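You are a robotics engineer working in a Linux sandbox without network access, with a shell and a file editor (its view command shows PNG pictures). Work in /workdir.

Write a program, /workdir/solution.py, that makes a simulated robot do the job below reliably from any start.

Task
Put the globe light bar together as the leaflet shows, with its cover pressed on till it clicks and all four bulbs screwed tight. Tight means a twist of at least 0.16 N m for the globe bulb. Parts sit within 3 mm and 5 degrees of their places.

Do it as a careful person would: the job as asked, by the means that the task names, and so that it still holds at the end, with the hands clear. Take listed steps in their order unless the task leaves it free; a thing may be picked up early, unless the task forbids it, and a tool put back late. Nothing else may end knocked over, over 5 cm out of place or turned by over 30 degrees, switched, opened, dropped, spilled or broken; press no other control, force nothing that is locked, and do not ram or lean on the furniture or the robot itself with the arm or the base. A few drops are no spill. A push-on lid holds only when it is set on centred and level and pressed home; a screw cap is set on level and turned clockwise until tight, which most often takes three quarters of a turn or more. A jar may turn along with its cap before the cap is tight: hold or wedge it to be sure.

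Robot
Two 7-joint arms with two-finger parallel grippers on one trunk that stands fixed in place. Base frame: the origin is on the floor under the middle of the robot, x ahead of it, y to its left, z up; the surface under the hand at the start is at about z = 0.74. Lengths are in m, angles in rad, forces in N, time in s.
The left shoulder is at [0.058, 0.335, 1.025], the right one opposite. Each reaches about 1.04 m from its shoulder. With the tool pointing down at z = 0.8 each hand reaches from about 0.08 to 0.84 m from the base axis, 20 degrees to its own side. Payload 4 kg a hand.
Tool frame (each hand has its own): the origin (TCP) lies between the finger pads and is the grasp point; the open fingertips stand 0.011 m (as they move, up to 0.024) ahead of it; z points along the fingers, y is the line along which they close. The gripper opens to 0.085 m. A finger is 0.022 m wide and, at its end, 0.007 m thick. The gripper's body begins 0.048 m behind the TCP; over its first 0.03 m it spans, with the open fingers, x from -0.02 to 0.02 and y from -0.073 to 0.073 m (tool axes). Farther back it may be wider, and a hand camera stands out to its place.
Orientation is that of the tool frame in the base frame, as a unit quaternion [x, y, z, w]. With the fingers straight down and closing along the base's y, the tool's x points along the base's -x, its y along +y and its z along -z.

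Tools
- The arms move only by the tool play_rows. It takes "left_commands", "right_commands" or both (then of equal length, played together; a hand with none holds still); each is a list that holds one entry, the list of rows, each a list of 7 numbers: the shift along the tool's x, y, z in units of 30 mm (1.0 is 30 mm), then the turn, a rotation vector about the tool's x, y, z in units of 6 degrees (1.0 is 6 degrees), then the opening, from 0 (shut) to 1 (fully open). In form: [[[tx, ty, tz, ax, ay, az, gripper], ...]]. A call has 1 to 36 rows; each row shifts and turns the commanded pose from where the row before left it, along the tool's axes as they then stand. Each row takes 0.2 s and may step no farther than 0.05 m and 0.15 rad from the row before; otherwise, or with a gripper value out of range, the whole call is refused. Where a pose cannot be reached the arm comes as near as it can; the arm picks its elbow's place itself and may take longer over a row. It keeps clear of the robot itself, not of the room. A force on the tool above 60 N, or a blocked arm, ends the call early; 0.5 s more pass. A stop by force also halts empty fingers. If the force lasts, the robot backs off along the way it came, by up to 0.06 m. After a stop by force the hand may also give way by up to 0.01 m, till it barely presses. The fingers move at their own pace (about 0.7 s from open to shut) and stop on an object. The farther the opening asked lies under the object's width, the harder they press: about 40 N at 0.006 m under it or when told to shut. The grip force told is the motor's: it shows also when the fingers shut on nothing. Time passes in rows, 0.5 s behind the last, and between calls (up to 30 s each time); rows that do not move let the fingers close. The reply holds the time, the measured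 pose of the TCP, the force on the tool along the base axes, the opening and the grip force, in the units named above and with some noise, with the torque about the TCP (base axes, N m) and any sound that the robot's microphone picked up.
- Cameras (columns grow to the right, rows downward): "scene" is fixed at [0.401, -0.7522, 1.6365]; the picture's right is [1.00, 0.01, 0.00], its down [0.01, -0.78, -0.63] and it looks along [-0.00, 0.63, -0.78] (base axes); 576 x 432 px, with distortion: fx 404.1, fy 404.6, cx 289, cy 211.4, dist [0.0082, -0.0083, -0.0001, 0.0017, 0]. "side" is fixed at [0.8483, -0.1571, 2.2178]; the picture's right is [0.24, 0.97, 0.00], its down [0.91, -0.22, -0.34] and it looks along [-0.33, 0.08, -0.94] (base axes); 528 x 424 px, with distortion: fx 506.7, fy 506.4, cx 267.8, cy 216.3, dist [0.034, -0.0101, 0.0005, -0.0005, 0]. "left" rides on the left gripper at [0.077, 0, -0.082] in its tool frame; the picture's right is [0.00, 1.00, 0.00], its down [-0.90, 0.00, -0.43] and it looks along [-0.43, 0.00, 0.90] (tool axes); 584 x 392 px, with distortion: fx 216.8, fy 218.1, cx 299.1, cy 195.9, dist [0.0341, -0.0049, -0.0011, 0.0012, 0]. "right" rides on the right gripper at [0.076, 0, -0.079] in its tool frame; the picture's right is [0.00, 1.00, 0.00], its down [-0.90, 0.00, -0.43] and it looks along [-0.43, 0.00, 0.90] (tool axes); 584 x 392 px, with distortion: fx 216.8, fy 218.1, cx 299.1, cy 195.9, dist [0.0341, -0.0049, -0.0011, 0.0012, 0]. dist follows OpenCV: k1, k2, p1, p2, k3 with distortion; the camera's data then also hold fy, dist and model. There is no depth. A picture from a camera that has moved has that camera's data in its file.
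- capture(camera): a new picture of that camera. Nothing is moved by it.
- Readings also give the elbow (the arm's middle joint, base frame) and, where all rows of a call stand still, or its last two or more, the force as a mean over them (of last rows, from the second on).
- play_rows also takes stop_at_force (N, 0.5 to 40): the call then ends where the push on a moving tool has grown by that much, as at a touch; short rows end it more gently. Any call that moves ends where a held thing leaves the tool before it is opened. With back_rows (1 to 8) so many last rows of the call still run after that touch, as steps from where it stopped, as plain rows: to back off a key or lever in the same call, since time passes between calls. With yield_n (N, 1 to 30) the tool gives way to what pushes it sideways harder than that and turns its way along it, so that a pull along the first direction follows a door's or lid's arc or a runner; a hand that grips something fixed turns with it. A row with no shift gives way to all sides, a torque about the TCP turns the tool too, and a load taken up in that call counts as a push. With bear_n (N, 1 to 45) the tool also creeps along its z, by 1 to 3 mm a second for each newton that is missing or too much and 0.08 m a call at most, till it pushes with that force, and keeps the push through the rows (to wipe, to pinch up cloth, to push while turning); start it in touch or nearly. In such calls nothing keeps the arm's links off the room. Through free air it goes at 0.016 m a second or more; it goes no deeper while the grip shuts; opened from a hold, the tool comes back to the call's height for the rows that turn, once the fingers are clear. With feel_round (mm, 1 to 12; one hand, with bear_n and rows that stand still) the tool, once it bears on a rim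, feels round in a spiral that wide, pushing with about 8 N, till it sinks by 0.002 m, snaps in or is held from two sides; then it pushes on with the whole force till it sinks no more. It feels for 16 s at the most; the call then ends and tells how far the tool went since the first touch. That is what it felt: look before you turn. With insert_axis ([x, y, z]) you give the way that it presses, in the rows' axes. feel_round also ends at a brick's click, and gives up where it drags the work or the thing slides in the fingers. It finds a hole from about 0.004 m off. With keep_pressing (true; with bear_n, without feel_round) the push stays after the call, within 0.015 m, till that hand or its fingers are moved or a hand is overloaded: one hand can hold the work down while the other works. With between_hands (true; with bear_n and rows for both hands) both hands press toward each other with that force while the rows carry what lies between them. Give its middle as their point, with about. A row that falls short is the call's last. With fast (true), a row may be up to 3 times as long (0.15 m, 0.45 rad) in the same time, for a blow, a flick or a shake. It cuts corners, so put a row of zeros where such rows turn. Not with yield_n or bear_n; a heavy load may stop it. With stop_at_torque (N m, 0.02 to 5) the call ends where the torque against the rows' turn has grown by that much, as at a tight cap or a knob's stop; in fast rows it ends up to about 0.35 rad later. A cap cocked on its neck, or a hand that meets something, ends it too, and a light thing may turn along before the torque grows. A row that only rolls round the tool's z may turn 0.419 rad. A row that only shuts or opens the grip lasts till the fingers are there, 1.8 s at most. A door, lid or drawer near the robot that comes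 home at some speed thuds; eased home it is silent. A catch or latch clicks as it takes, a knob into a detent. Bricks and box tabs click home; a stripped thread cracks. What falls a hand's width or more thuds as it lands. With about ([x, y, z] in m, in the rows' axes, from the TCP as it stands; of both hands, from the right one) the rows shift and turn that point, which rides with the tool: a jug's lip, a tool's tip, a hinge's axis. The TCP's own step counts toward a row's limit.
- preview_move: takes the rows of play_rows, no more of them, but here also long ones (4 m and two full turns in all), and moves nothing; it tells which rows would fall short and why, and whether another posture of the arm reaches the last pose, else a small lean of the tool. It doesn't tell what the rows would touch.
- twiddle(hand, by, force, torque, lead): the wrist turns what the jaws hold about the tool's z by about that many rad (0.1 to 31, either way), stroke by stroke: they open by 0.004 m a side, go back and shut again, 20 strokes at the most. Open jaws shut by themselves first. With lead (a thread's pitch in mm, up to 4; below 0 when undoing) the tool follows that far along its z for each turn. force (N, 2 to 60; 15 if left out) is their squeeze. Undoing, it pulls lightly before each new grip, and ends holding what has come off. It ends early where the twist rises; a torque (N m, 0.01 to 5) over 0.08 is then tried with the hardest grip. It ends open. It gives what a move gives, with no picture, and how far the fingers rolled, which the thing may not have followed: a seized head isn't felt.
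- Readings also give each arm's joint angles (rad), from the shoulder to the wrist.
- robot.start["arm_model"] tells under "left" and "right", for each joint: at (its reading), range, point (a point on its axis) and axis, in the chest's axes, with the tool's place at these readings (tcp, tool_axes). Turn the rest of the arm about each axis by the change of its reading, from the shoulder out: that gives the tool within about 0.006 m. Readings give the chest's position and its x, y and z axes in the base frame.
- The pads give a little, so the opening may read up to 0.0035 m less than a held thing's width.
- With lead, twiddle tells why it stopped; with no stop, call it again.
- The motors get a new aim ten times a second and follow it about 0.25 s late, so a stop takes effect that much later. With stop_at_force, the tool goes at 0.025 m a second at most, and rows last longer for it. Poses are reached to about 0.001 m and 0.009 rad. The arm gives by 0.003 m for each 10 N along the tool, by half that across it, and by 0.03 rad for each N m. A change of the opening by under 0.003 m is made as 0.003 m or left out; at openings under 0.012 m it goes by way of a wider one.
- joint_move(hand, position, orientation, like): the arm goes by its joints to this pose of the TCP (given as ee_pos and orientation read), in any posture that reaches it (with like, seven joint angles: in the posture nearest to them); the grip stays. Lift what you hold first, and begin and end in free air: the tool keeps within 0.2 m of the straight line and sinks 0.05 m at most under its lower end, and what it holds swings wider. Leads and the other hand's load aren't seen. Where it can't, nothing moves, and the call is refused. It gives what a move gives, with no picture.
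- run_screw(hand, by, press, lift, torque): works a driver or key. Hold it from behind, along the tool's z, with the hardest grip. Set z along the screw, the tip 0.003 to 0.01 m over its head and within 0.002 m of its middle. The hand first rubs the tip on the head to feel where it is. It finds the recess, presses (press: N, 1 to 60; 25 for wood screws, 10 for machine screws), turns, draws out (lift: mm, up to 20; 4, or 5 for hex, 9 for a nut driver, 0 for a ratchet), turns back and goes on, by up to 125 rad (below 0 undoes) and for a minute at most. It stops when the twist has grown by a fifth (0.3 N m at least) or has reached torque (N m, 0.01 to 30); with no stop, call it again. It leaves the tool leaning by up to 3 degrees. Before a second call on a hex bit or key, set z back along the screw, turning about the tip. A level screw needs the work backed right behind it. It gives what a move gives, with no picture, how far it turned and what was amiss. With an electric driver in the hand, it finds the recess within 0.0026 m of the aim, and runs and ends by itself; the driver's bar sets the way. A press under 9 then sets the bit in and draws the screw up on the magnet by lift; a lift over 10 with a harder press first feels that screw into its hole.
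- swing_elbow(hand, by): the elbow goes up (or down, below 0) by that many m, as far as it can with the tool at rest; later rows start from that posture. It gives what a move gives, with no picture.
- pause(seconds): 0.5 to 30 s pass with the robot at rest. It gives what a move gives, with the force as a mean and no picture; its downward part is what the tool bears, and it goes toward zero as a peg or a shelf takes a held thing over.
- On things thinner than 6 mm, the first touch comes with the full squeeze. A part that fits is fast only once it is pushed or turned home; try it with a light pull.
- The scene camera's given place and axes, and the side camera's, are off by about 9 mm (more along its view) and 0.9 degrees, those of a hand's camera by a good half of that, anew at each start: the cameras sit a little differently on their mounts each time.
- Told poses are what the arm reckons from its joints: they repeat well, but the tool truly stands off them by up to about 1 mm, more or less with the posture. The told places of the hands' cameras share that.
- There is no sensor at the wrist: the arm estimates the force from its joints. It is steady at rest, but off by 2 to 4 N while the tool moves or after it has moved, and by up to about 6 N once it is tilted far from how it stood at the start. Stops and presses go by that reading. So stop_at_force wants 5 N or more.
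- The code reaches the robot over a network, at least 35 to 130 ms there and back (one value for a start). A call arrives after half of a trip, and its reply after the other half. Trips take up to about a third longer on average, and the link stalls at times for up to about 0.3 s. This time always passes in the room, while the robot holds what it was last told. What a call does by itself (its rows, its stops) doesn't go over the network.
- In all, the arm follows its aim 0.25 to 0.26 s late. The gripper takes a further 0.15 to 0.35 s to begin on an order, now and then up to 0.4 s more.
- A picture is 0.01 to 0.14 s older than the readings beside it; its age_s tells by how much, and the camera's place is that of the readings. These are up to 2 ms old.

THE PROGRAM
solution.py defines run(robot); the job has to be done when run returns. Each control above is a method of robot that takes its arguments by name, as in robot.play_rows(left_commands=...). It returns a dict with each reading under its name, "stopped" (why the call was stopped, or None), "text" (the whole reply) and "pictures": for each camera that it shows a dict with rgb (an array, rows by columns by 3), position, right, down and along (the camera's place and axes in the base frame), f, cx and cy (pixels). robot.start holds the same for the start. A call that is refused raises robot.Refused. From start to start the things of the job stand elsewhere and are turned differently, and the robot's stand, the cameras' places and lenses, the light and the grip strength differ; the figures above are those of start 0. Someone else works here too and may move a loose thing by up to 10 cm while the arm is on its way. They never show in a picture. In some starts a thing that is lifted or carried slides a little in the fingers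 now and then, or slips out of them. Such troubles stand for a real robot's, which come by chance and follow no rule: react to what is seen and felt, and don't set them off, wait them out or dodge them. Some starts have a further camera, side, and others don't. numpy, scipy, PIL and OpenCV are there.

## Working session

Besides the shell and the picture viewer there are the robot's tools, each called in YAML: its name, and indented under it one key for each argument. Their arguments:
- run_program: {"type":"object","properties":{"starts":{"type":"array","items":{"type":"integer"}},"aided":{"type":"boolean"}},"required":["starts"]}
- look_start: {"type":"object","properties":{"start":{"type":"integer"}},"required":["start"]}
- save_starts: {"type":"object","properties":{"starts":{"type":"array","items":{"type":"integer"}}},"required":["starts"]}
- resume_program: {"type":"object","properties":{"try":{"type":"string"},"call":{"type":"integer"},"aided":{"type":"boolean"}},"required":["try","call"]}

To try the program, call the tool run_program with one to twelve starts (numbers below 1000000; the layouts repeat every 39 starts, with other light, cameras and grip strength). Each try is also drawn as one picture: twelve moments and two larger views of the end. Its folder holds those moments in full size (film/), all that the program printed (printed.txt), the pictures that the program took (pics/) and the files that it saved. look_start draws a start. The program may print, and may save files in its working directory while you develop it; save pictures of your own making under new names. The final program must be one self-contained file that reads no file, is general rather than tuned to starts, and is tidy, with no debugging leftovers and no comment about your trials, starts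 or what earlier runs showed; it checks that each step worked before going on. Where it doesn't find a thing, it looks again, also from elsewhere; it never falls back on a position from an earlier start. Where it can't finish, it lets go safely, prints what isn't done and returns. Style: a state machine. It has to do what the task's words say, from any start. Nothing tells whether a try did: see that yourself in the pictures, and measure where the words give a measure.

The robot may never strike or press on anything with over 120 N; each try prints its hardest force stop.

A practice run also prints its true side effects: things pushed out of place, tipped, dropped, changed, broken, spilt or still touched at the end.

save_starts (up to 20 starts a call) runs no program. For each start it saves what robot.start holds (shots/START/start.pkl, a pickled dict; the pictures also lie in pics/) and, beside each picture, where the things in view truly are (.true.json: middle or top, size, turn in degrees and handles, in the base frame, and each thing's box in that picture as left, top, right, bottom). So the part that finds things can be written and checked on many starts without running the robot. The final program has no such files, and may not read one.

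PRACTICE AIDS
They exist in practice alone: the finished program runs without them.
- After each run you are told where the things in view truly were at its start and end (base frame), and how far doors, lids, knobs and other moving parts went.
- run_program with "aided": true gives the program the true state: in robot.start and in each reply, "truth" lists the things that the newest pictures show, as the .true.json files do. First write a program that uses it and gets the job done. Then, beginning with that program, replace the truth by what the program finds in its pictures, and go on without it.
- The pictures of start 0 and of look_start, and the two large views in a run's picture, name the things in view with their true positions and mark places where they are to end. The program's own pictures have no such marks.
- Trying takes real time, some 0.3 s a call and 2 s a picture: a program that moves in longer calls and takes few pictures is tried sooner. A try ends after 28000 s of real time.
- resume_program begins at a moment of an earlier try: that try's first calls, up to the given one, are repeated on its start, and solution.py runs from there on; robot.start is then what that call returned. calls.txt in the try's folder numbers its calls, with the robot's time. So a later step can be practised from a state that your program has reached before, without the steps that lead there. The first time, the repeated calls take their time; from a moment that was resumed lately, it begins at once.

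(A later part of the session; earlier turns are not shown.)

View /workdir/v/m2.png

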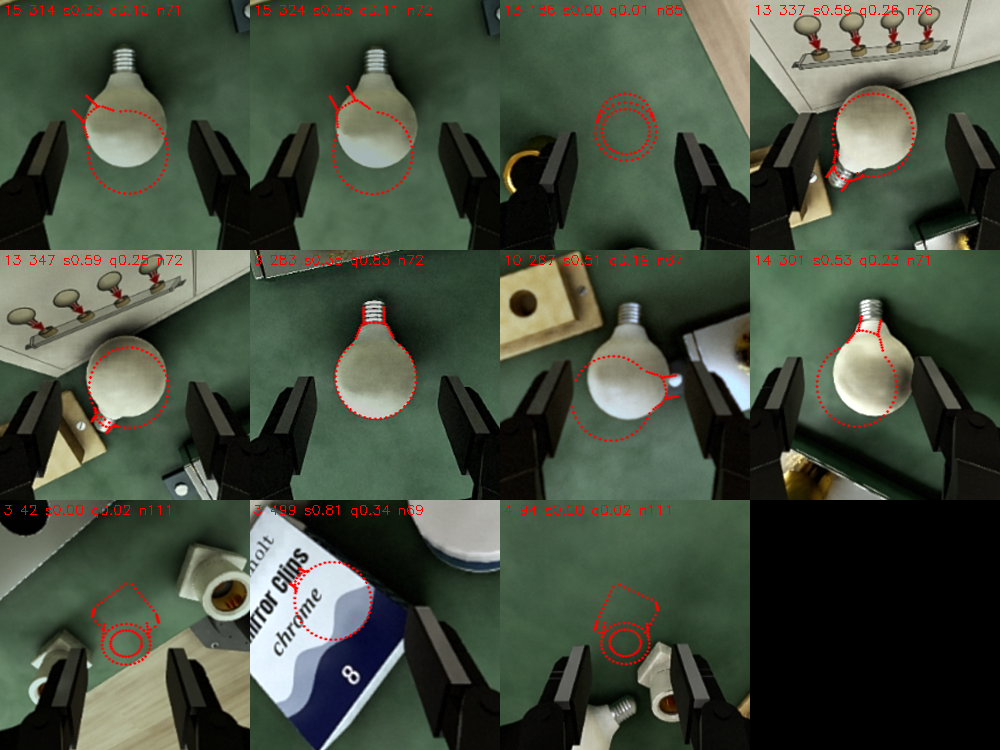

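```bash
cd /workdir && wc -l src/*.py && cat src/00_head.py src/10_view.py
```

```text
  253 src/00_head.py
   94 src/10_view.py
  250 src/20_fit.py
  181 src/30_find.py
  121 src/40_table.py
  162 src/50_arm.py
  230 src/60_plan.py
  522 src/70_job.py
 1813 total
"""Assemble the globe light bar: lampholders, cover, sleeves, bulbs.

The hand cameras are calibrated on the bar's own channel. Every part is found
by fitting an edge model to the pictures, looked at again before it is gripped,
measured in the fingers, and set into its place under a force stop.
Poses are 4 x 4 matrices in the base frame; lengths are in m, angles in rad.
"""
import functools
import itertools
from dataclasses import dataclass

import cv2
import numpy as np
from scipy.optimize import least_squares
from scipy.spatial.transform import Rotation

# ---------------------------------------------------------------- dimensions

TABLE = 0.74
BAR_TOP = 0.020
COVER_HEIGHT = 0.021
HOLDER_HEIGHT = 0.044
FOOT_HEIGHT = 0.016
SLEEVE_HEIGHT = 0.026
GLOBE = 0.025            # radius
BULB_TIP = 0.052         # from the middle of the globe
BULB_DROOP = 0.366       # a lying bulb's base points down by this angle
THREAD_DEPTH = 0.008
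THREAD_PITCH = 0.0028
SLOTS = (-0.1425, -0.0475, 0.0475, 0.1425)      # along the bar's x
RACKS = ((-0.325, 0.080), (0.325, 0.080))       # the bar's y points to the back
EXTENT = {"holder": 0.05, "sleeve": 0.035, "bulb": 0.055, "cover": 0.19,
          "bar": 0.22, "rack": 0.09, "leaflet": 0.39}
FULL_GAP = 0.085


@dataclass(frozen=True)
class Kind:
    count: int
    width: float        # between the pads
    grip: float         # height above its origin at which the pads' middle holds it
    behind: float       # how far the TCP stays behind that point
    seat: float         # height of its origin above the table, once it is in place
    entry: float        # how far above that it can first touch
    turns: int          # in how many turns about its axis it fits


KINDS = {               # in the leaflet's order
    "holder": Kind(count=4, width=0.027, grip=0.034, behind=0.011, seat=0.004, entry=0.016, turns=4),
    "cover": Kind(count=1, width=0.056, grip=0.016, behind=0.010, seat=0.002, entry=0.027, turns=2),
    "sleeve": Kind(count=4, width=0.036, grip=0.019, behind=0.013, seat=0.023, entry=0.025, turns=24),
    "bulb": Kind(count=4, width=0.050, grip=0.0, behind=0.007, seat=0.0885, entry=0.012, turns=24)}

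X_AXIS, Y_AXIS, UP = np.eye(3)


# ------------------------------------------------------------------ geometry

def unit(v):
    return v / (np.linalg.norm(v, axis=-1, keepdims=True) + 1e-12)


def wrap(angle, period=2 * np.pi):
    return (angle + period / 2) % period - period / 2


def turn(vector):
    return Rotation.from_rotvec(vector).as_matrix()


def turn_between(a, b):
    """The smallest rotation that takes the direction a to b."""
    axis = np.cross(a, b)
    return turn(unit(axis) * np.arctan2(np.linalg.norm(axis), a @ b))


def angle_of(rotation):
    return np.arccos(np.clip((np.trace(rotation[:3, :3]) - 1) / 2, -1, 1))


def pose(point=(0, 0, 0), rotation=None):
    matrix = np.eye(4)
    matrix[:3, 3] = point
    if rotation is not None:
        matrix[:3, :3] = rotation
    return matrix


def flat_pose(x, y, z, yaw):
    return pose((x, y, z), turn(UP * yaw))


def twist(values):
    """The pose for a shift and a rotation vector, given as six numbers."""
    return pose(values[:3], turn(values[3:6]))


def yaw_of(frame):
    return np.arctan2(frame[1, 0], frame[0, 0])


def tilt_of(frame):
    return np.arccos(np.clip(frame[2, 2], -1, 1))


def inverse(frame):
    return pose(-frame[:3, 3] @ frame[:3, :3], frame[:3, :3].T)


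def shifted(frame, offset):
    return pose(frame[:3, 3] + offset, frame[:3, :3])


def raised(frame, height):
    return shifted(frame, UP * height)


def apply(frame, points):
    return np.asarray(points) @ frame[:3, :3].T + frame[:3, 3]


def local(frame, points):
    return (np.asarray(points) - frame[:3, 3]) @ frame[:3, :3]


def apart(a, b):
    return np.linalg.norm(a[:3, 3] - b[:3, 3])


def box_distance(points, low, high):
    q = np.maximum(np.array(low) - points, points - np.array(high))
    return np.linalg.norm(np.maximum(q, 0), axis=-1) + np.minimum(q.max(-1), 0)


def rod_distance(points, radius, low, high):
    radial = np.hypot(points[..., 0], points[..., 1]) - radius
    axial = np.maximum(low - points[..., 2], points[..., 2] - high)
    outside = np.hypot(np.maximum(radial, 0), np.maximum(axial, 0))
    return outside + np.minimum(np.maximum(radial, axial), 0)


def solid_distance(kind, p):
    """Signed distance from points, in a thing's own frame, to its body."""
    if kind == "holder":
        return np.minimum(box_distance(p, (-0.016, -0.016, 0), (0.016, 0.016, FOOT_HEIGHT)),
                          rod_distance(p, 0.0135, 0, HOLDER_HEIGHT))
    if kind == "sleeve":
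        return rod_distance(p, 0.018, 0, SLEEVE_HEIGHT)
    if kind == "bulb":
        neck = 0.0085 + 0.45 * np.clip(p[..., 2] + 0.033, 0, 0.014)
        return np.minimum.reduce([np.linalg.norm(p, axis=-1) - GLOBE,
                                  rod_distance(p, neck, -0.033, -0.019),
                                  rod_distance(p, 0.007, -BULB_TIP, 0)])
    if kind == "cover":
        return box_distance(p, (-0.186, -0.028, 0), (0.186, 0.028, COVER_HEIGHT))
    if kind == "bar":
        p = np.concatenate([np.abs(p[..., :2]), p[..., 2:]], -1)
        pockets = box_distance(np.abs(p - (0.095, 0, 0)), (0.0308, -1, 0.004), (0.0642, 0.0167, 1))
        return np.minimum.reduce([
            np.maximum(box_distance(p, (-1, -1, 0), (0.19, 0.0236, BAR_TOP)), -pockets),
            box_distance(p, (0.187, -1, 0), (0.192, 0.028, 0.029)),
            box_distance(p, (-1, -1, 0), (0.215, 0.013, 0.006))])
    if kind == "rack":
        return np.minimum(box_distance(p, (-0.07, -0.02, 0), (0.07, 0.02, 0.023)),
                          box_distance(p, (-0.084, -0.029, 0), (0.084, 0.029, 0.004)))
    before_sheet = p[..., 2] * 0.47 - p[..., 1] * 0.883
    return np.maximum(box_distance(p, (-0.21, 0, 0), (0.21, 0.193, 0.265)), before_sheet)


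@dataclass(eq=False)
class Thing:
    """Its origin is under its middle; for a bulb in its globe, for the leaflet at its front."""
    kind: str
    frame: np.ndarray
    seen_from: float = np.inf       # distance of the best look at it
    slot: int = None                # where it is mounted
    tight: bool = False
    failures: int = 0

    @property
    def point(self):
        return self.frame[:3, 3]

    @property
    def middle(self):
        return apply(self.frame, UP * {"holder": 0.022, "bulb": 0.0}.get(self.kind, 0.013))

    def distance(self, points):
        return solid_distance(self.kind, local(self.frame, points))


def clearance(points, things):
    """For each point, the distance to the nearest of the things."""
    nearest = np.full(np.shape(points)[:-1], 1.0)
    for thing in things:
        near = np.linalg.norm(points - thing.point, axis=-1) < EXTENT[thing.kind] + 0.04
        nearest[near] = np.minimum(nearest[near], thing.distance(points[near]))
    return nearest


def tip_ahead(gap):
    """How far the fingertips stand ahead of the TCP at this opening."""
    return 0.011 + np.sqrt(0.05715 ** 2 - (gap / 2 - 0.0056) ** 2) - 0.04365


def hand_boxes(gap):
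    """The hand as boxes (low corner, high corner) in the tool frame, fingers first."""
    half, tip = gap / 2, tip_ahead(gap)
    boxes = []
    for width, inner, outer, back, front in (
            (0.011, half, half + 0.007, tip - 0.016, tip),
            (0.011, half, half + 0.012, tip - 0.038, tip - 0.016),
            (0.0195, half - 0.002, half + 0.027, tip - 0.062, tip - 0.038),
            (0.0195, 0.0, 0.052 + half / 2, -0.1, min(tip - 0.058, -0.044))):
        boxes.append(((-width, inner, back), (width, outer, front)))
        boxes.append(((-width, -outer, back), (width, -inner, front)))
    return boxes + [((-0.038, -0.038, -0.15), (0.038, 0.038, -0.075)),
                    ((0.035, -0.02, -0.128), (0.102, 0.02, -0.07)),
                    ((-0.062, -0.025, -0.13), (-0.035, 0.025, -0.08)),
                    ((0.035, -0.048, -0.18), (0.08, 0.048, -0.138)),
                    ((-0.046, -0.046, -0.37), (0.046, 0.046, -0.14))]


def corners(low, high):
    return np.array(list(itertools.product(*zip(low, high))))


def skin(low, high, spacing):
    """Points all over the faces of a box."""
    ticks = [np.linspace(a, b, int(np.ceil((b - a) / spacing)) + 1) for a, b in zip(low, high)]
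    points = np.array(list(itertools.product(*ticks)))
    return points[((points == low) | (points == high)).any(1)]


@functools.lru_cache(maxsize=None)
def hand_skin(gap):
    """Points on the hand, and the room that each wants beyond what the fingertips need."""
    spacings = (0.008,) * 2 + (0.012,) * 2 + (0.02,) * 2 + (0.03,) * 2 + (0.04,) * 5
    parts = [skin(*box, spacing) for box, spacing in zip(hand_boxes(gap), spacings)]
    margins = [np.full(len(part), 0.25 * (spacing - 0.008)) for part, spacing in zip(parts, spacings)]
    return np.vstack(parts), np.concatenate(margins)


@functools.lru_cache(maxsize=None)
def part_skin(kind):
    """Points on a part, in its own frame."""
    half = (0.186, 0.028) if kind == "cover" else (0.028, 0.028)
    points = np.mgrid[-half[0]:half[0]:2j * half[0] / 0.004 + 1j,
                      -half[1]:half[1]:15j, -0.052:0.046:0.004].reshape(3, -1).T
    points = points[np.abs(solid_distance(kind, points) + 0.001) < 0.002]
    return points[::max(1, len(points) // 300) | 1]


# ------------------------------------------------------------------ pictures

MAT_COLOUR = np.array([62.0, 86.0, 62.0])


def ramp(values, low, high):
    return np.clip((values - low) / (high - low), 0, 1)


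def blur(image, sigma):
    return cv2.GaussianBlur(image, (0, 0), sigma)


def read(image, pixels, interpolation=cv2.INTER_LINEAR):
    """The image's values at an array of (column, row) places; zero outside it."""
    count = np.size(pixels) // 2
    places = np.zeros((count // 512 + 1, 512, 2), np.float32)
    places.reshape(-1, 2)[:count] = np.reshape(pixels, (-1, 2))
    values = cv2.remap(image, places, None, interpolation).reshape(-1, *image.shape[2:])
    return values[:count].reshape(np.shape(pixels)[:-1] + image.shape[2:])


def colour_gains(image):
    """The factors that give the mat, the greenest wide area, its own colour."""
    pixels = blur(image, 1.5)[::4, ::4].reshape(-1, 3)
    pixels = pixels[(pixels.min(1) > 14) & (pixels.max(1) < 245)]
    if len(pixels) < 100:
        return np.ones(3, np.float32)
    green = np.log(pixels + 4) @ [-0.5, 1, -0.5]
    mat = np.median(pixels[green > np.percentile(green, 93) - 0.12], 0)
    return (MAT_COLOUR / mat).astype(np.float32)


class View:
    """One picture with its camera, and maps of what its colours stand for."""

    def __init__(self, picture, mount=None, tool=None, gap=FULL_GAP):
        axes = np.column_stack([picture["right"], picture["down"], picture["along"]])
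        self.told = pose(picture["position"], Rotation.from_matrix(axes).as_matrix())
        self.tool, self.gap = tool, gap
        self.lens = np.array([[picture["f"], 0, picture["cx"]],
                              [0, picture.get("fy", picture["f"]), picture["cy"]], [0, 0, 1]])
        self.dist = np.array(picture.get("dist", np.zeros(5)), float)
        raw = picture["rgb"].astype(np.float32)
        gains = colour_gains(raw)
        self.image = raw * gains
        red, green, blue = np.log(blur(self.image, 0.7) + 10).transpose(2, 0, 1)
        self.mat = ramp(np.minimum(green - red, green - blue), 0.08, 0.18)
        self.warm = ramp((red + green) / 2 - blue, 0.22, 0.45) * (1 - self.mat)
        self.pale = self.image.min(2) / min(170, 245 * gains.min())
        self.white = ramp(self.pale, 0.4, 0.8) * (1 - self.warm) * (1 - self.mat)
        self.remount(np.eye(4) if mount is None else mount)

    def remount(self, mount):
        """Set how far the camera truly sits from its told place, and mask the own hand."""
        self.frame = self.told @ mount
        self.eye = self.frame[:3, 3]
        self.clear = np.zeros(self.mat.shape, np.float32)
        self.clear[3:-3, 3:-3] = 1
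        if self.tool is not None:
            for low, high in hand_boxes(self.gap)[:9]:
                outline = self.project(apply(self.tool, corners(low, high)))
                hull = cv2.convexHull(np.round(outline).astype(np.int32))
                cv2.fillConvexPoly(self.clear, hull, 0)
            self.clear = cv2.erode(self.clear, np.ones((3, 3), np.uint8))

    def project(self, points, frame=None):
        q = local(self.frame if frame is None else frame, points)
        depth = np.maximum(q[..., 2], 1e-3)
        x, y = np.clip(q[..., 0] / depth, -9, 9), np.clip(q[..., 1] / depth, -9, 9)
        k1, k2, p1, p2, k3 = self.dist
        r2 = np.minimum(x * x + y * y, 4.0)
        radial = 1 + r2 * (k1 + r2 * (k2 + r2 * k3))
        u = x * radial + 2 * p1 * x * y + p2 * (r2 + 2 * x * x)
        v = y * radial + 2 * p2 * x * y + p1 * (r2 + 2 * y * y)
        return np.stack([u, v], -1) * np.diag(self.lens)[:2] + self.lens[:2, 2]

    def value(self, image, points):
        return read(image, self.project(points))

    def shows(self, points, things=()):
        """Which points are in the picture, and hidden neither by the hand nor by these things."""
        shown = self.value(self.clear, points) > 0.99
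        steps = 0.0015 * 1.45 ** np.arange(15)
        rays = points[shown][:, None] + steps[:, None] * unit(self.eye - points[shown])[:, None]
        rays[np.linalg.norm(self.eye - points[shown], axis=-1)[:, None] < steps] = self.eye
        shown[shown] = clearance(rays, things).min(-1, initial=1) > -0.0004
        return shown

    def scale(self, point):
        """Metres per pixel at a point."""
        return np.linalg.norm(point - self.eye) / self.lens[0, 0]
```

```bash
cd /workdir && cat src/20_fit.py src/30_find.py
```

```text
# --------------------------------------------------------------- edge models
# An edge sample is a row of point, tangent, outward direction and tone. The
# tone weighs the colours so that the inside reads higher; ANY takes either side.

ANY = (0.0, 0.0, 0.0)
PALE = (0.7, -0.4, 0.7)
BRASS = (0.9, 0.3, -0.6)
NOT_BLUE = (0.0, 0.0, -1.0)
YELLOW = (0.5, 0.5, -1.0)
COPPER = (1.0, -0.3, -0.7)


def samples(points, tangent, outward, tone):
    return np.hstack([np.broadcast_to(part, points.shape)
                      for part in (points, tangent, outward, tone)])


def spokes(count, normal=UP):
    """Unit vectors all round a normal."""
    angles = (np.arange(count) + 0.5) * 2 * np.pi / count
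    flat = np.column_stack([np.cos(angles), np.sin(angles), np.zeros(count)])
    return flat @ turn_between(UP, normal + 1e-6).T


def circle(middle, radius, tone, count=32, normal=UP):
    out = spokes(count, normal)
    return samples(np.add(middle, radius * out), np.cross(normal, out), out, tone)


def line(start, end, outward, tone, count):
    start, end = np.array(start, float), np.array(end, float)
    shares = (np.arange(count)[:, None] + 0.9) / (count + 0.8)
    return samples(start + shares * (end - start), unit(end - start), outward, tone)


def oblong(middle, half_x, half_y, tone, count_x, count_y):
    x, y = X_AXIS * half_x, Y_AXIS * half_y
    return np.vstack([part for s in (-1, 1) for part in (
        line(middle + s * y - x, middle + s * y + x, s * Y_AXIS, tone, count_x),
        line(middle + s * x - y, middle + s * x + y, s * X_AXIS, tone, count_y))])


def flanks(eye, low, high, tone, count):
    """The two outline edges of a cone from (radius, z) low to (radius, z) high."""
    (r0, z0), (r1, z1) = low, high
    radius_at_eye = r0 + (r1 - r0) * (eye[2] - z0) / (z1 - z0)
    opening = radius_at_eye / np.hypot(eye[0], eye[1])
    if abs(opening) > 0.97:
        return np.zeros((0, 12))
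    angles = np.arctan2(eye[1], eye[0]) + np.arccos(opening) * np.array([-1, 1])
    outs = np.column_stack([np.cos(angles), np.sin(angles), np.zeros(2)])
    return np.vstack([line(out * r0 + UP * z0, out * r1 + UP * z1, out, tone, count)
                      for out in outs])


def box_outline(eye, middle, half, tone, count):
    """The edges of a box at which a seen face meets an unseen one."""
    edges = [np.zeros((0, 12))]
    for i, j, a, b in ((i, (i + 1) % 3, a, b) for i in range(3) for a in (-1, 1) for b in (-1, 1)):
        first, second, along = a * np.eye(3)[i], b * np.eye(3)[j], np.eye(3)[3 - i - j] * half
        point = middle + (first + second) * half
        if ((eye - point) @ first) * ((eye - point) @ second) < 0:
            edges.append(line(point - along, point + along, first + second, tone, count))
    return np.vstack(edges)


def outline(kind, eye):
    """The edges that a thing shows to an eye, all in the thing's own frame."""
    if kind in ("holder", "socket"):
        parts = [circle(UP * (HOLDER_HEIGHT - 0.0012), 0.0088, NOT_BLUE),
                 circle(UP * HOLDER_HEIGHT, 0.0135, PALE)]
        if kind == "holder":
            parts += [flanks(eye, (0.0135, 0.02), (0.0135, 0.043), PALE, 5),
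                      box_outline(eye, UP * 0.008, np.array([0.0157, 0.0157, 0.0077]), PALE, 8)]
    elif kind == "sleeve":
        rim = circle(UP * (SLEEVE_HEIGHT - 0.0008), 0.0141, np.negative(BRASS))
        foot = circle(UP * 0.0005, 0.0178, ANY)
        parts = [rim, circle(UP * (SLEEVE_HEIGHT - 0.0003), 0.018, BRASS), foot[foot[:, 6:9] @ eye > 0.02],
                 flanks(eye, (0.018, 0.001), (0.018, 0.024), ANY, 4)]
    elif kind == "globe":
        share = GLOBE ** 2 / (eye @ eye)
        parts = [circle(eye * share, GLOBE * np.sqrt(1 - share), PALE, 48, unit(eye))]
    elif kind == "bulb":
        globe, collar = outline("globe", eye), circle(UP * -0.033, 0.0083, PALE, 20)
        collar[:, 6:9] = -UP
        parts = [globe[globe[:, 2] > -0.02], collar[collar[:, :2] @ unit(eye)[:2] > 0.002],
                 flanks(eye, (0.0085, -0.033), (0.0128, -0.023), PALE, 5),
                 flanks(eye, (0.0068, -0.047), (0.0068, -0.034), ANY, 7)]
    elif kind == "cover":
        parts = [circle((u, 0, COVER_HEIGHT), 0.01455, ANY) for u in SLOTS]
        parts.append(oblong(UP * COVER_HEIGHT, 0.186, 0.0278, ANY, 50, 8))
    elif kind == "bar":
        parts = [oblong(np.array([u, 0, BAR_TOP]), 0.01675, 0.01675, ANY, 6, 6) for u in SLOTS]
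        parts += [oblong(np.array([u, v, 0.005]), 0.012, 0.00285, COPPER, 4, 1)
                  for u in SLOTS for v in (-0.008, 0.008)]
        parts += [oblong(UP * BAR_TOP, 0.026, 0.008, YELLOW, 8, 4),
                  oblong(UP * BAR_TOP, 0.185, 0.0236, ANY, 36, 0)]
    elif kind == "rack":
        parts = [circle((u, 0, 0.0226), 0.0089, np.negative(BRASS)) for u in (-0.042, 0.042)]
    else:
        left, right, rise = X_AXIS * -0.21, X_AXIS * 0.21, np.array([0, 0.14, 0.262])
        parts = [line(left, right, -rise, PALE, 40), line(left, left + rise, -X_AXIS, PALE, 20),
                 line(right, right + rise, X_AXIS, PALE, 20)]
    return np.vstack(parts)


class Trace:
    """A thing's edges in one view, with how strong an edge the picture has across each."""
    STEP = 0.25

    def __init__(self, kind, frame, view, others, reach):
        edges = outline(kind, local(frame, view.eye))
        solids = [Thing(kind, frame), *others] if kind in EXTENT else others
        edges = edges[view.shows(apply(frame, edges[:, :3]), solids)]
        self.view, self.points, tone = view, edges[:, :3], edges[:, 9:]
        self.pixels, ahead, out = (
            view.project(apply(frame, self.points + 1e-4 * way))
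            for way in (0, edges[:, 3:6], edges[:, 6:9]))
        tangent = unit(ahead - self.pixels)
        self.normals = tangent[:, ::-1] * [1, -1]
        self.normals *= np.sign(np.sum(self.normals * (out - self.pixels), 1))[:, None]
        ticks = np.arange(-reach - 0.75, reach + 0.76, self.STEP)
        across = self.pixels[:, None] + ticks[:, None] * self.normals[:, None]
        colours = sum(read(view.image, across + k * tangent[:, None], cv2.INTER_CUBIC)
                      for k in (-1, 0, 1)) / 3
        fall = colours[:, :-6] - colours[:, 6:]
        strength = np.where(tone.any(1)[:, None], np.sum(fall * tone[:, None], 2),
                            np.linalg.norm(fall, axis=2) / 1.7)
        self.strength = np.maximum(strength, 0) * read(view.clear, across[:, 3:-3])
        self.ticks = ticks[3:-3]

    def offsets(self, frame, camera=None):
        """How far outward, in pixels, the edges lie if the thing has this frame instead."""
        pixels = self.view.project(apply(frame, self.points), camera)
        return np.sum((pixels - self.pixels) * self.normals, 1)

    def support(self, offsets):
        """The picture's support, from 0 to 1, for each edge at its offset."""
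        index = np.round((offsets - self.ticks[0]) / self.STEP).astype(int)
        inside = (index >= 0) & (index < len(self.ticks))
        strength = self.strength[np.arange(len(self.points)), np.where(inside, index, 0)]
        return inside * strength / (strength + 15)

    def nearest(self, offsets, width):
        """The offset of the edge that lies next to each, and a weight for it."""
        middle = self.strength[:, 1:-1]
        before, after = self.strength[:, :-2], self.strength[:, 2:]
        peak = (middle >= before) & (middle > after)
        places = self.ticks[1:-1] + self.STEP * peak * (before - after) / (
            2 * np.minimum(before + after - 2 * middle, -1e-6))
        weights = peak * middle ** 2 / (middle ** 2 + 12 ** 2) / (
            1 + ((places - offsets[:, None]) / width) ** 2) ** 2
        rows, best = np.arange(len(offsets)), (weights * np.sqrt(middle)).argmax(1)
        return places[rows, best], weights[rows, best]


def settle(traces, offsets_for, spread, values, widths):
    """Least squares on the nearest edges; spread says how far each value may be off."""
    free = np.flatnonzero(spread)
    for width in widths:
        offsets = offsets_for(values)
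        slopes = np.column_stack([
            (np.concatenate(offsets_for(values + 1e-5 * np.eye(len(values))[k]))
             - np.concatenate(offsets)) / 1e-5 * spread[k] for k in free])
        found = [trace.nearest(offset, width) for trace, offset in zip(traces, offsets)]
        wanted, weights = (np.concatenate(part) for part in zip(*found))
        weighed = slopes.T * weights / (0.8 + width) ** 2
        values = values.copy()
        values[free] += spread[free] * np.linalg.solve(
            weighed @ slopes + np.eye(len(free)),
            weighed @ (wanted - np.concatenate(offsets)) - values[free] / spread[free])
    return values


@dataclass
class Fit:
    frame: np.ndarray
    quality: float      # the share of its edges that the pictures confirm
    count: int          # how many edge samples were in sight

    @property
    def evidence(self):
        return (self.quality - 0.35) * self.count


def fit(kind, frame, views, spread, others=(), pivot=None):
    """Move a thing's model onto the pictures' edges.

    The spread gives, for a shift and a turn in the pivot's axes, how far it may be off.
    """
    spread = np.array(spread, float)
    pivot = pose(frame[:3, 3]) if pivot is None else pivot
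    held = inverse(pivot) @ frame

    def frame_for(values):
        return pivot @ twist(values) @ held

    def offsets_for(values):
        return [trace.offsets(frame_for(values)) for trace in traces]

    values, random = np.zeros(6), np.random.default_rng(0)
    far = 2.5 * (spread[:3].max() + spread[3:].max() * min(EXTENT.get(kind, 0.02), 0.2))
    for search in (True, False):
        reaches = [np.clip(far / view.scale(frame[:3, 3]), 4, 40) if search else 4 for view in views]
        traces = [Trace(kind, frame_for(values), view, others, reach)
                  for view, reach in zip(views, reaches)]
        traces = [trace for trace in traces if len(trace.points)]
        count = sum(len(trace.points) for trace in traces)
        if count < 10:
            return Fit(frame, 0.0, count)
        if search:
            slopes = [np.array(s) / 1e-5 for s in zip(*map(offsets_for, 1e-5 * np.eye(6)))]
            best = np.zeros((1, 6))
            for size, number in ((1.2, 1500), (0.35, 600), (0.12, 400)):
                tried = np.vstack([best, np.resize(best, (number, 6))
                                   + random.normal(size=(number, 6)) * spread * size])
                score = sum(trace.support(tried @ slope).sum(1)
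                            for trace, slope in zip(traces, slopes)) / count
                score -= 0.004 * np.sum((tried / (spread + 1e-9)) ** 2, 1)
                best = tried[np.argsort(-score)[:12]]
            values = best[0]
        values = settle(traces, offsets_for, spread, values, (1.5, 1.0, 0.7))
    quality = sum(trace.nearest(offset, 1.5)[1].sum()
                  for trace, offset in zip(traces, offsets_for(values))) / count
    return Fit(frame_for(values), quality, count)


def calibrate(views, bar):
    """The camera's true mount and the bar's frame, from views of the bar from several sides."""
    traces = []
    for view in views:
        first = find_bar([view], bar[:3, 3], 0.04, yaw_of(bar) + np.arange(-0.06, 0.07, 0.02))[0]
        alone = fit("bar", first, [view], (0.002, 0.002, 0.005, 0.01, 0.01, 0.01))
        if alone.quality > 0.35 and alone.count > 100:
            trace = Trace("bar", alone.frame, view, (), 3)
            traces.append((trace, trace.nearest(np.zeros(len(trace.points)), 1.0)))
    if len(traces) < 3:
        return None

    def misses(values):
        return np.concatenate([
            np.sqrt(weights) * (trace.offsets(bar @ twist(values[:6]),
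                                              trace.view.told @ twist(values[6:])) - wanted)
            for trace, (wanted, weights) in traces] + [3 * values / spread])

    spread = np.array([0.03, 0.03, 0.0004, 0.001, 0.001, 0.1] + [0.01] * 3 + [0.02] * 3)
    values = least_squares(misses, np.zeros(12), x_scale=spread, loss="soft_l1").x
    return twist(values[6:]), bar @ twist(values[:6])


# ------------------------------------------------------------ finding things

def grid(middle, half, step, height):
    ticks = np.arange(-half, half + step / 2, step)
    x, y = np.meshgrid(middle[0] + ticks, middle[1] + ticks, indexing="ij")
    return np.stack([x, y, np.full_like(x, TABLE + height)], -1)


def match(views, template, reach, points, yaws):
    """The best frame and score for a flat template, given as (map, region, weight) terms."""
    step = points[1, 0, 0] - points[0, 0, 0]
    border = int(reach / step)
    wide = grid(points.mean((0, 1)), (len(points) // 2 + border) * step, step, points[0, 0, 2] - TABLE)
    pixels = [view.project(wide) for view in views]
    sights = [read(view.clear, where) for view, where in zip(views, pixels)]
    x, y = grid((0, 0), border * step, step, 0).transpose(2, 0, 1)[:2]
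    layers = {name: sum((2 * read(getattr(view, name), where) - 1) * sight
                        for view, where, sight in zip(views, pixels, sights)) / (sum(sights) + 0.2)
              for name, _, _ in template(x, y)}
    best = (-np.inf, None)
    for yaw in yaws:
        kernels = {name: 0 for name in layers}
        for name, region, weight in template(x * np.cos(yaw) + y * np.sin(yaw),
                                             y * np.cos(yaw) - x * np.sin(yaw)):
            kernels[name] = kernels[name] + region * weight / region.sum()
        score = sum(cv2.matchTemplate(layers[name], kernel.astype(np.float32), cv2.TM_CCORR)
                    for name, kernel in kernels.items())
        i, j = np.unravel_index(score.argmax(), score.shape)
        if score[i, j] > best[0]:
            best = (score[i, j], flat_pose(*wide[i + border, j + border, :2], TABLE, yaw))
    return best[1], best[0]


def within(values, middle, half):
    return np.abs(np.abs(values) - middle) < half


def bar_template(u, v):
    racks = within(u, RACKS[1][0], 0.065) & within(v - RACKS[1][1], 0, 0.017)
    label = within(u, 0, 0.024) & within(v, 0, 0.008)
    return (("mat", within(u, 0, 0.185) & within(v, 0, 0.021), -0.25),
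            ("mat", within(u, 0, 0.185) & within(v, 0.036, 0.009), 0.2),
            ("mat", racks, -0.15), ("warm", racks, 0.1), ("warm", label, 0.15),
            ("warm", within(np.abs(u) - 0.095, 0.0475, 0.012) & within(v, 0, 0.011), 0.1),
            ("warm", within(u, 0.095, 0.025) & within(v, 0, 0.02), -0.15))


def cover_template(u, v):
    from_hole = np.hypot(np.abs(np.abs(u) - 0.095) - 0.0475, v)
    plate = within(u, 0, 0.184) & within(v, 0, 0.026) & (from_hole > 0.016)
    round_it = within(u, 0, 0.202) & within(v, 0, 0.044)
    return (("mat", plate, -0.35), ("pale", plate & (from_hole < 0.025), 0.25),
            ("pale", from_hole < 0.012, -0.25), ("warm", plate, -0.1),
            ("mat", round_it & (np.abs(v) > 0.032), 0.25),
            ("mat", round_it & (np.abs(u) > 0.19), 0.1))


def leaflet_template(u, v):
    return (("white", within(u, 0, 0.2) & within(v - 0.05, 0, 0.042), 0.4),
            ("mat", within(u, 0, 0.2) & within(v - 0.015, 0, 0.012), -0.15),
            ("mat", within(u, 0, 0.2) & within(v + 0.015, 0, 0.012), 0.25),
            ("mat", within(u, 0.24, 0.02) & within(v - 0.01, 0, 0.02), 0.2))


def find_bar(views, middle, half, yaws):
    step = 0.002 if half < 0.1 else 0.005
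    return match(views, bar_template, 0.41, grid(middle, half, step, BAR_TOP), yaws)


def find_cover(views, middle, half):
    points = grid(middle, half, 0.003, COVER_HEIGHT)
    return match(views, cover_template, 0.21, points, np.arange(0, np.pi, 0.03))


def find_leaflet(views, bar):
    points = grid(apply(bar, (0, 0.17, 0)), 0.3, 0.006, 0)
    return match(views, leaflet_template, 0.27, points, yaw_of(bar) + np.arange(-0.7, 0.71, 0.04))


def part_scores(kind, view, points):
    """How much the picture looks like an upright part with its top, or its globe, at each point."""
    def around(image, radius, drop=0.0, count=12):
        return view.value(image, points[:, None] + radius * spokes(count) - UP * drop)

    def low(values, share):
        return np.sort(values, 1)[:, :max(1, int(share * values.shape[1]))].mean(1)

    if kind == "holder":
        ring, mouth = low(around(view.pale, 0.0112), 0.6), around(view.pale, 0.0035, count=6).mean(1)
        body = 1 - around(view.mat, 0.011, 0.032, 8).mean(1)
        apart_from_others = 1 - low(around(view.white, 0.031, 0.03), 0.6)
        porcelain = 1 - low(around(view.warm, 0.012, 0.02), 0.5)
        return ramp((ring - mouth) / (ring + 0.3), 0, 0.5) * body * apart_from_others * porcelain
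    if kind == "sleeve":
        gold = np.maximum(view.image[..., 0] - view.image[..., 2], 0) / 40
        ring, hole = low(around(gold, 0.016, count=16), 0.7), around(gold, 0.009).mean(1)
        outside = low(around(gold, 0.026), 0.6)
        dark = 1 - around(view.white, 0.008).mean(1)
        return (ring - 0.6 * hole - outside) / (ring + 0.4) * dark * 1.5
    toward = unit(view.eye - points)
    side = unit(np.cross(toward, (0.01, 1, 0)))
    flat = spokes(16)
    disc = flat[:, :1] * side[:, None] + flat[:, 1:2] * np.cross(toward, side)[:, None]
    core, inner, outer = (view.value(image, points[:, None] + radius * disc) for image, radius in (
        (view.white, 0.009), (view.pale, 0.021), (view.pale, 0.029)))
    rim = np.clip((inner - outer) / (inner + 0.2) * 2, 0, 1)
    return low(core, 0.3) * np.sqrt(rim.mean(1) * np.minimum(low(inner, 0.25) * 2, 1))


def spot_parts(kind, view, middle, half):
    """Likely places of upright parts of a kind, best first, as (score, origin)."""
    height = {"holder": HOLDER_HEIGHT, "sleeve": SLEEVE_HEIGHT, "bulb": GLOBE}[kind]
    points = grid(middle, half, 0.002, height).reshape(-1, 3)
    cue = view.warm if kind == "sleeve" else view.white
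    ring = {"holder": 0.011, "sleeve": 0.016, "bulb": 0.015}[kind] * spokes(4)
    points = points[view.value(view.clear, points[:, None])[:, 0] > 0.99]
    points = points[view.value(cue, points[:, None] + ring).mean(1) > 0.3]
    scores, found = part_scores(kind, view, points), []
    while len(found) < 8 and scores.max(initial=0) > 0.3:
        best = points[scores.argmax()]
        found.append((scores.max(), best if kind == "bulb" else best - UP * height))
        scores[np.linalg.norm(points - best, axis=1) < 0.025] = 0
    return found


def bulb_frame(middle, toward_base):
    return pose(middle, turn_between(UP, -toward_base + 1e-6))


def bulb_directions(view, middle, others):
    """Likely directions from a bulb's globe to its base, which rests on the table or on a thing."""
    azimuths, droops = np.meshgrid(np.arange(0, 2 * np.pi, 0.05), np.arange(BULB_DROOP, -0.7, -0.04))
    ways = np.stack([np.cos(azimuths) * np.cos(droops), np.sin(azimuths) * np.cos(droops),
                     -np.sin(droops)], -1)
    along = np.array([0.024, 0.027, 0.030, 0.036, 0.040, 0.044, 0.047])[:, None]
    radius = np.interp(along, (0.023, 0.033, 0.034), (0.0128, 0.0085, 0.0068))
    axis = middle + along * ways[..., None, :]
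    free = (clearance(axis, others) > radius[:, 0] - 0.0015).all(-1)
    resting = free & (free.cumsum(0) == 1)
    ways, axis = ways[resting], axis[resting]
    side = unit(np.cross(ways, view.eye - middle))[:, None]

    def edge(points, across):
        step = view.value(view.image, points + 0.0012 * across) - view.value(view.image, points - 0.0012 * across)
        strength = np.linalg.norm(step, axis=-1) * view.value(view.clear, points)
        return (strength / (strength + 40)).mean(-1)

    collar = (middle + 0.033 * ways + 0.008 * np.cross(side[:, 0], ways))[:, None]
    score = (edge(axis + radius * side, side) + edge(axis - radius * side, side)
             + 0.5 * edge(collar + np.array([[-0.003], [0], [0.003]]) * side, ways[:, None])
             + np.minimum(view.value(view.pale, axis[:, 1:3]), 0.6).mean(-1)
             - view.value(view.mat, axis).mean(-1))
    found = []
    while len(found) < 3 and score.max(initial=-9) > -9:
        found.append(ways[score.argmax()])
        score[ways @ found[-1] > 0.96] = -9
    return found or [UP]


def measure(kind, origin, view, others, known=()):
    """Fit a part that stands, or a bulb that lies, near this origin.

    Where a bulb's base is out of sight, the direction known for it is kept.
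    """
    if kind == "sleeve":
        return fit(kind, pose(origin), [view], (0.002, 0.002, 0, 0, 0, 0), others)
    if kind == "holder":
        return max((fit(kind, flat_pose(*origin, yaw), [view], (0.002, 0.002, 0, 0, 0, 0.15), others)
                    for yaw in np.arange(4) * np.pi / 8), key=lambda found: found.evidence)
    globe = fit("globe", pose(origin), [view], (0.002, 0.002, 0, 0, 0, 0), others).frame[:3, 3]
    kept = [-part.frame[:3, 2] for part in known if part.kind == "bulb"]
    fits = []
    for bonus, ways in ((3, kept), (0, bulb_directions(view, globe, others))):
        for way in ways:
            propped = -way[2] < np.sin(BULB_DROOP) - 0.01
            found = fit(kind, bulb_frame(globe, way), [view], (0.0005, 0.0005, 0, 0, 0.04 * propped, 0.05),
                        others, flat_pose(*globe, np.arctan2(way[1], way[0])))
            fits.append((found.evidence + bonus, found))
    return max(fits, key=lambda item: item[0])[1]
```

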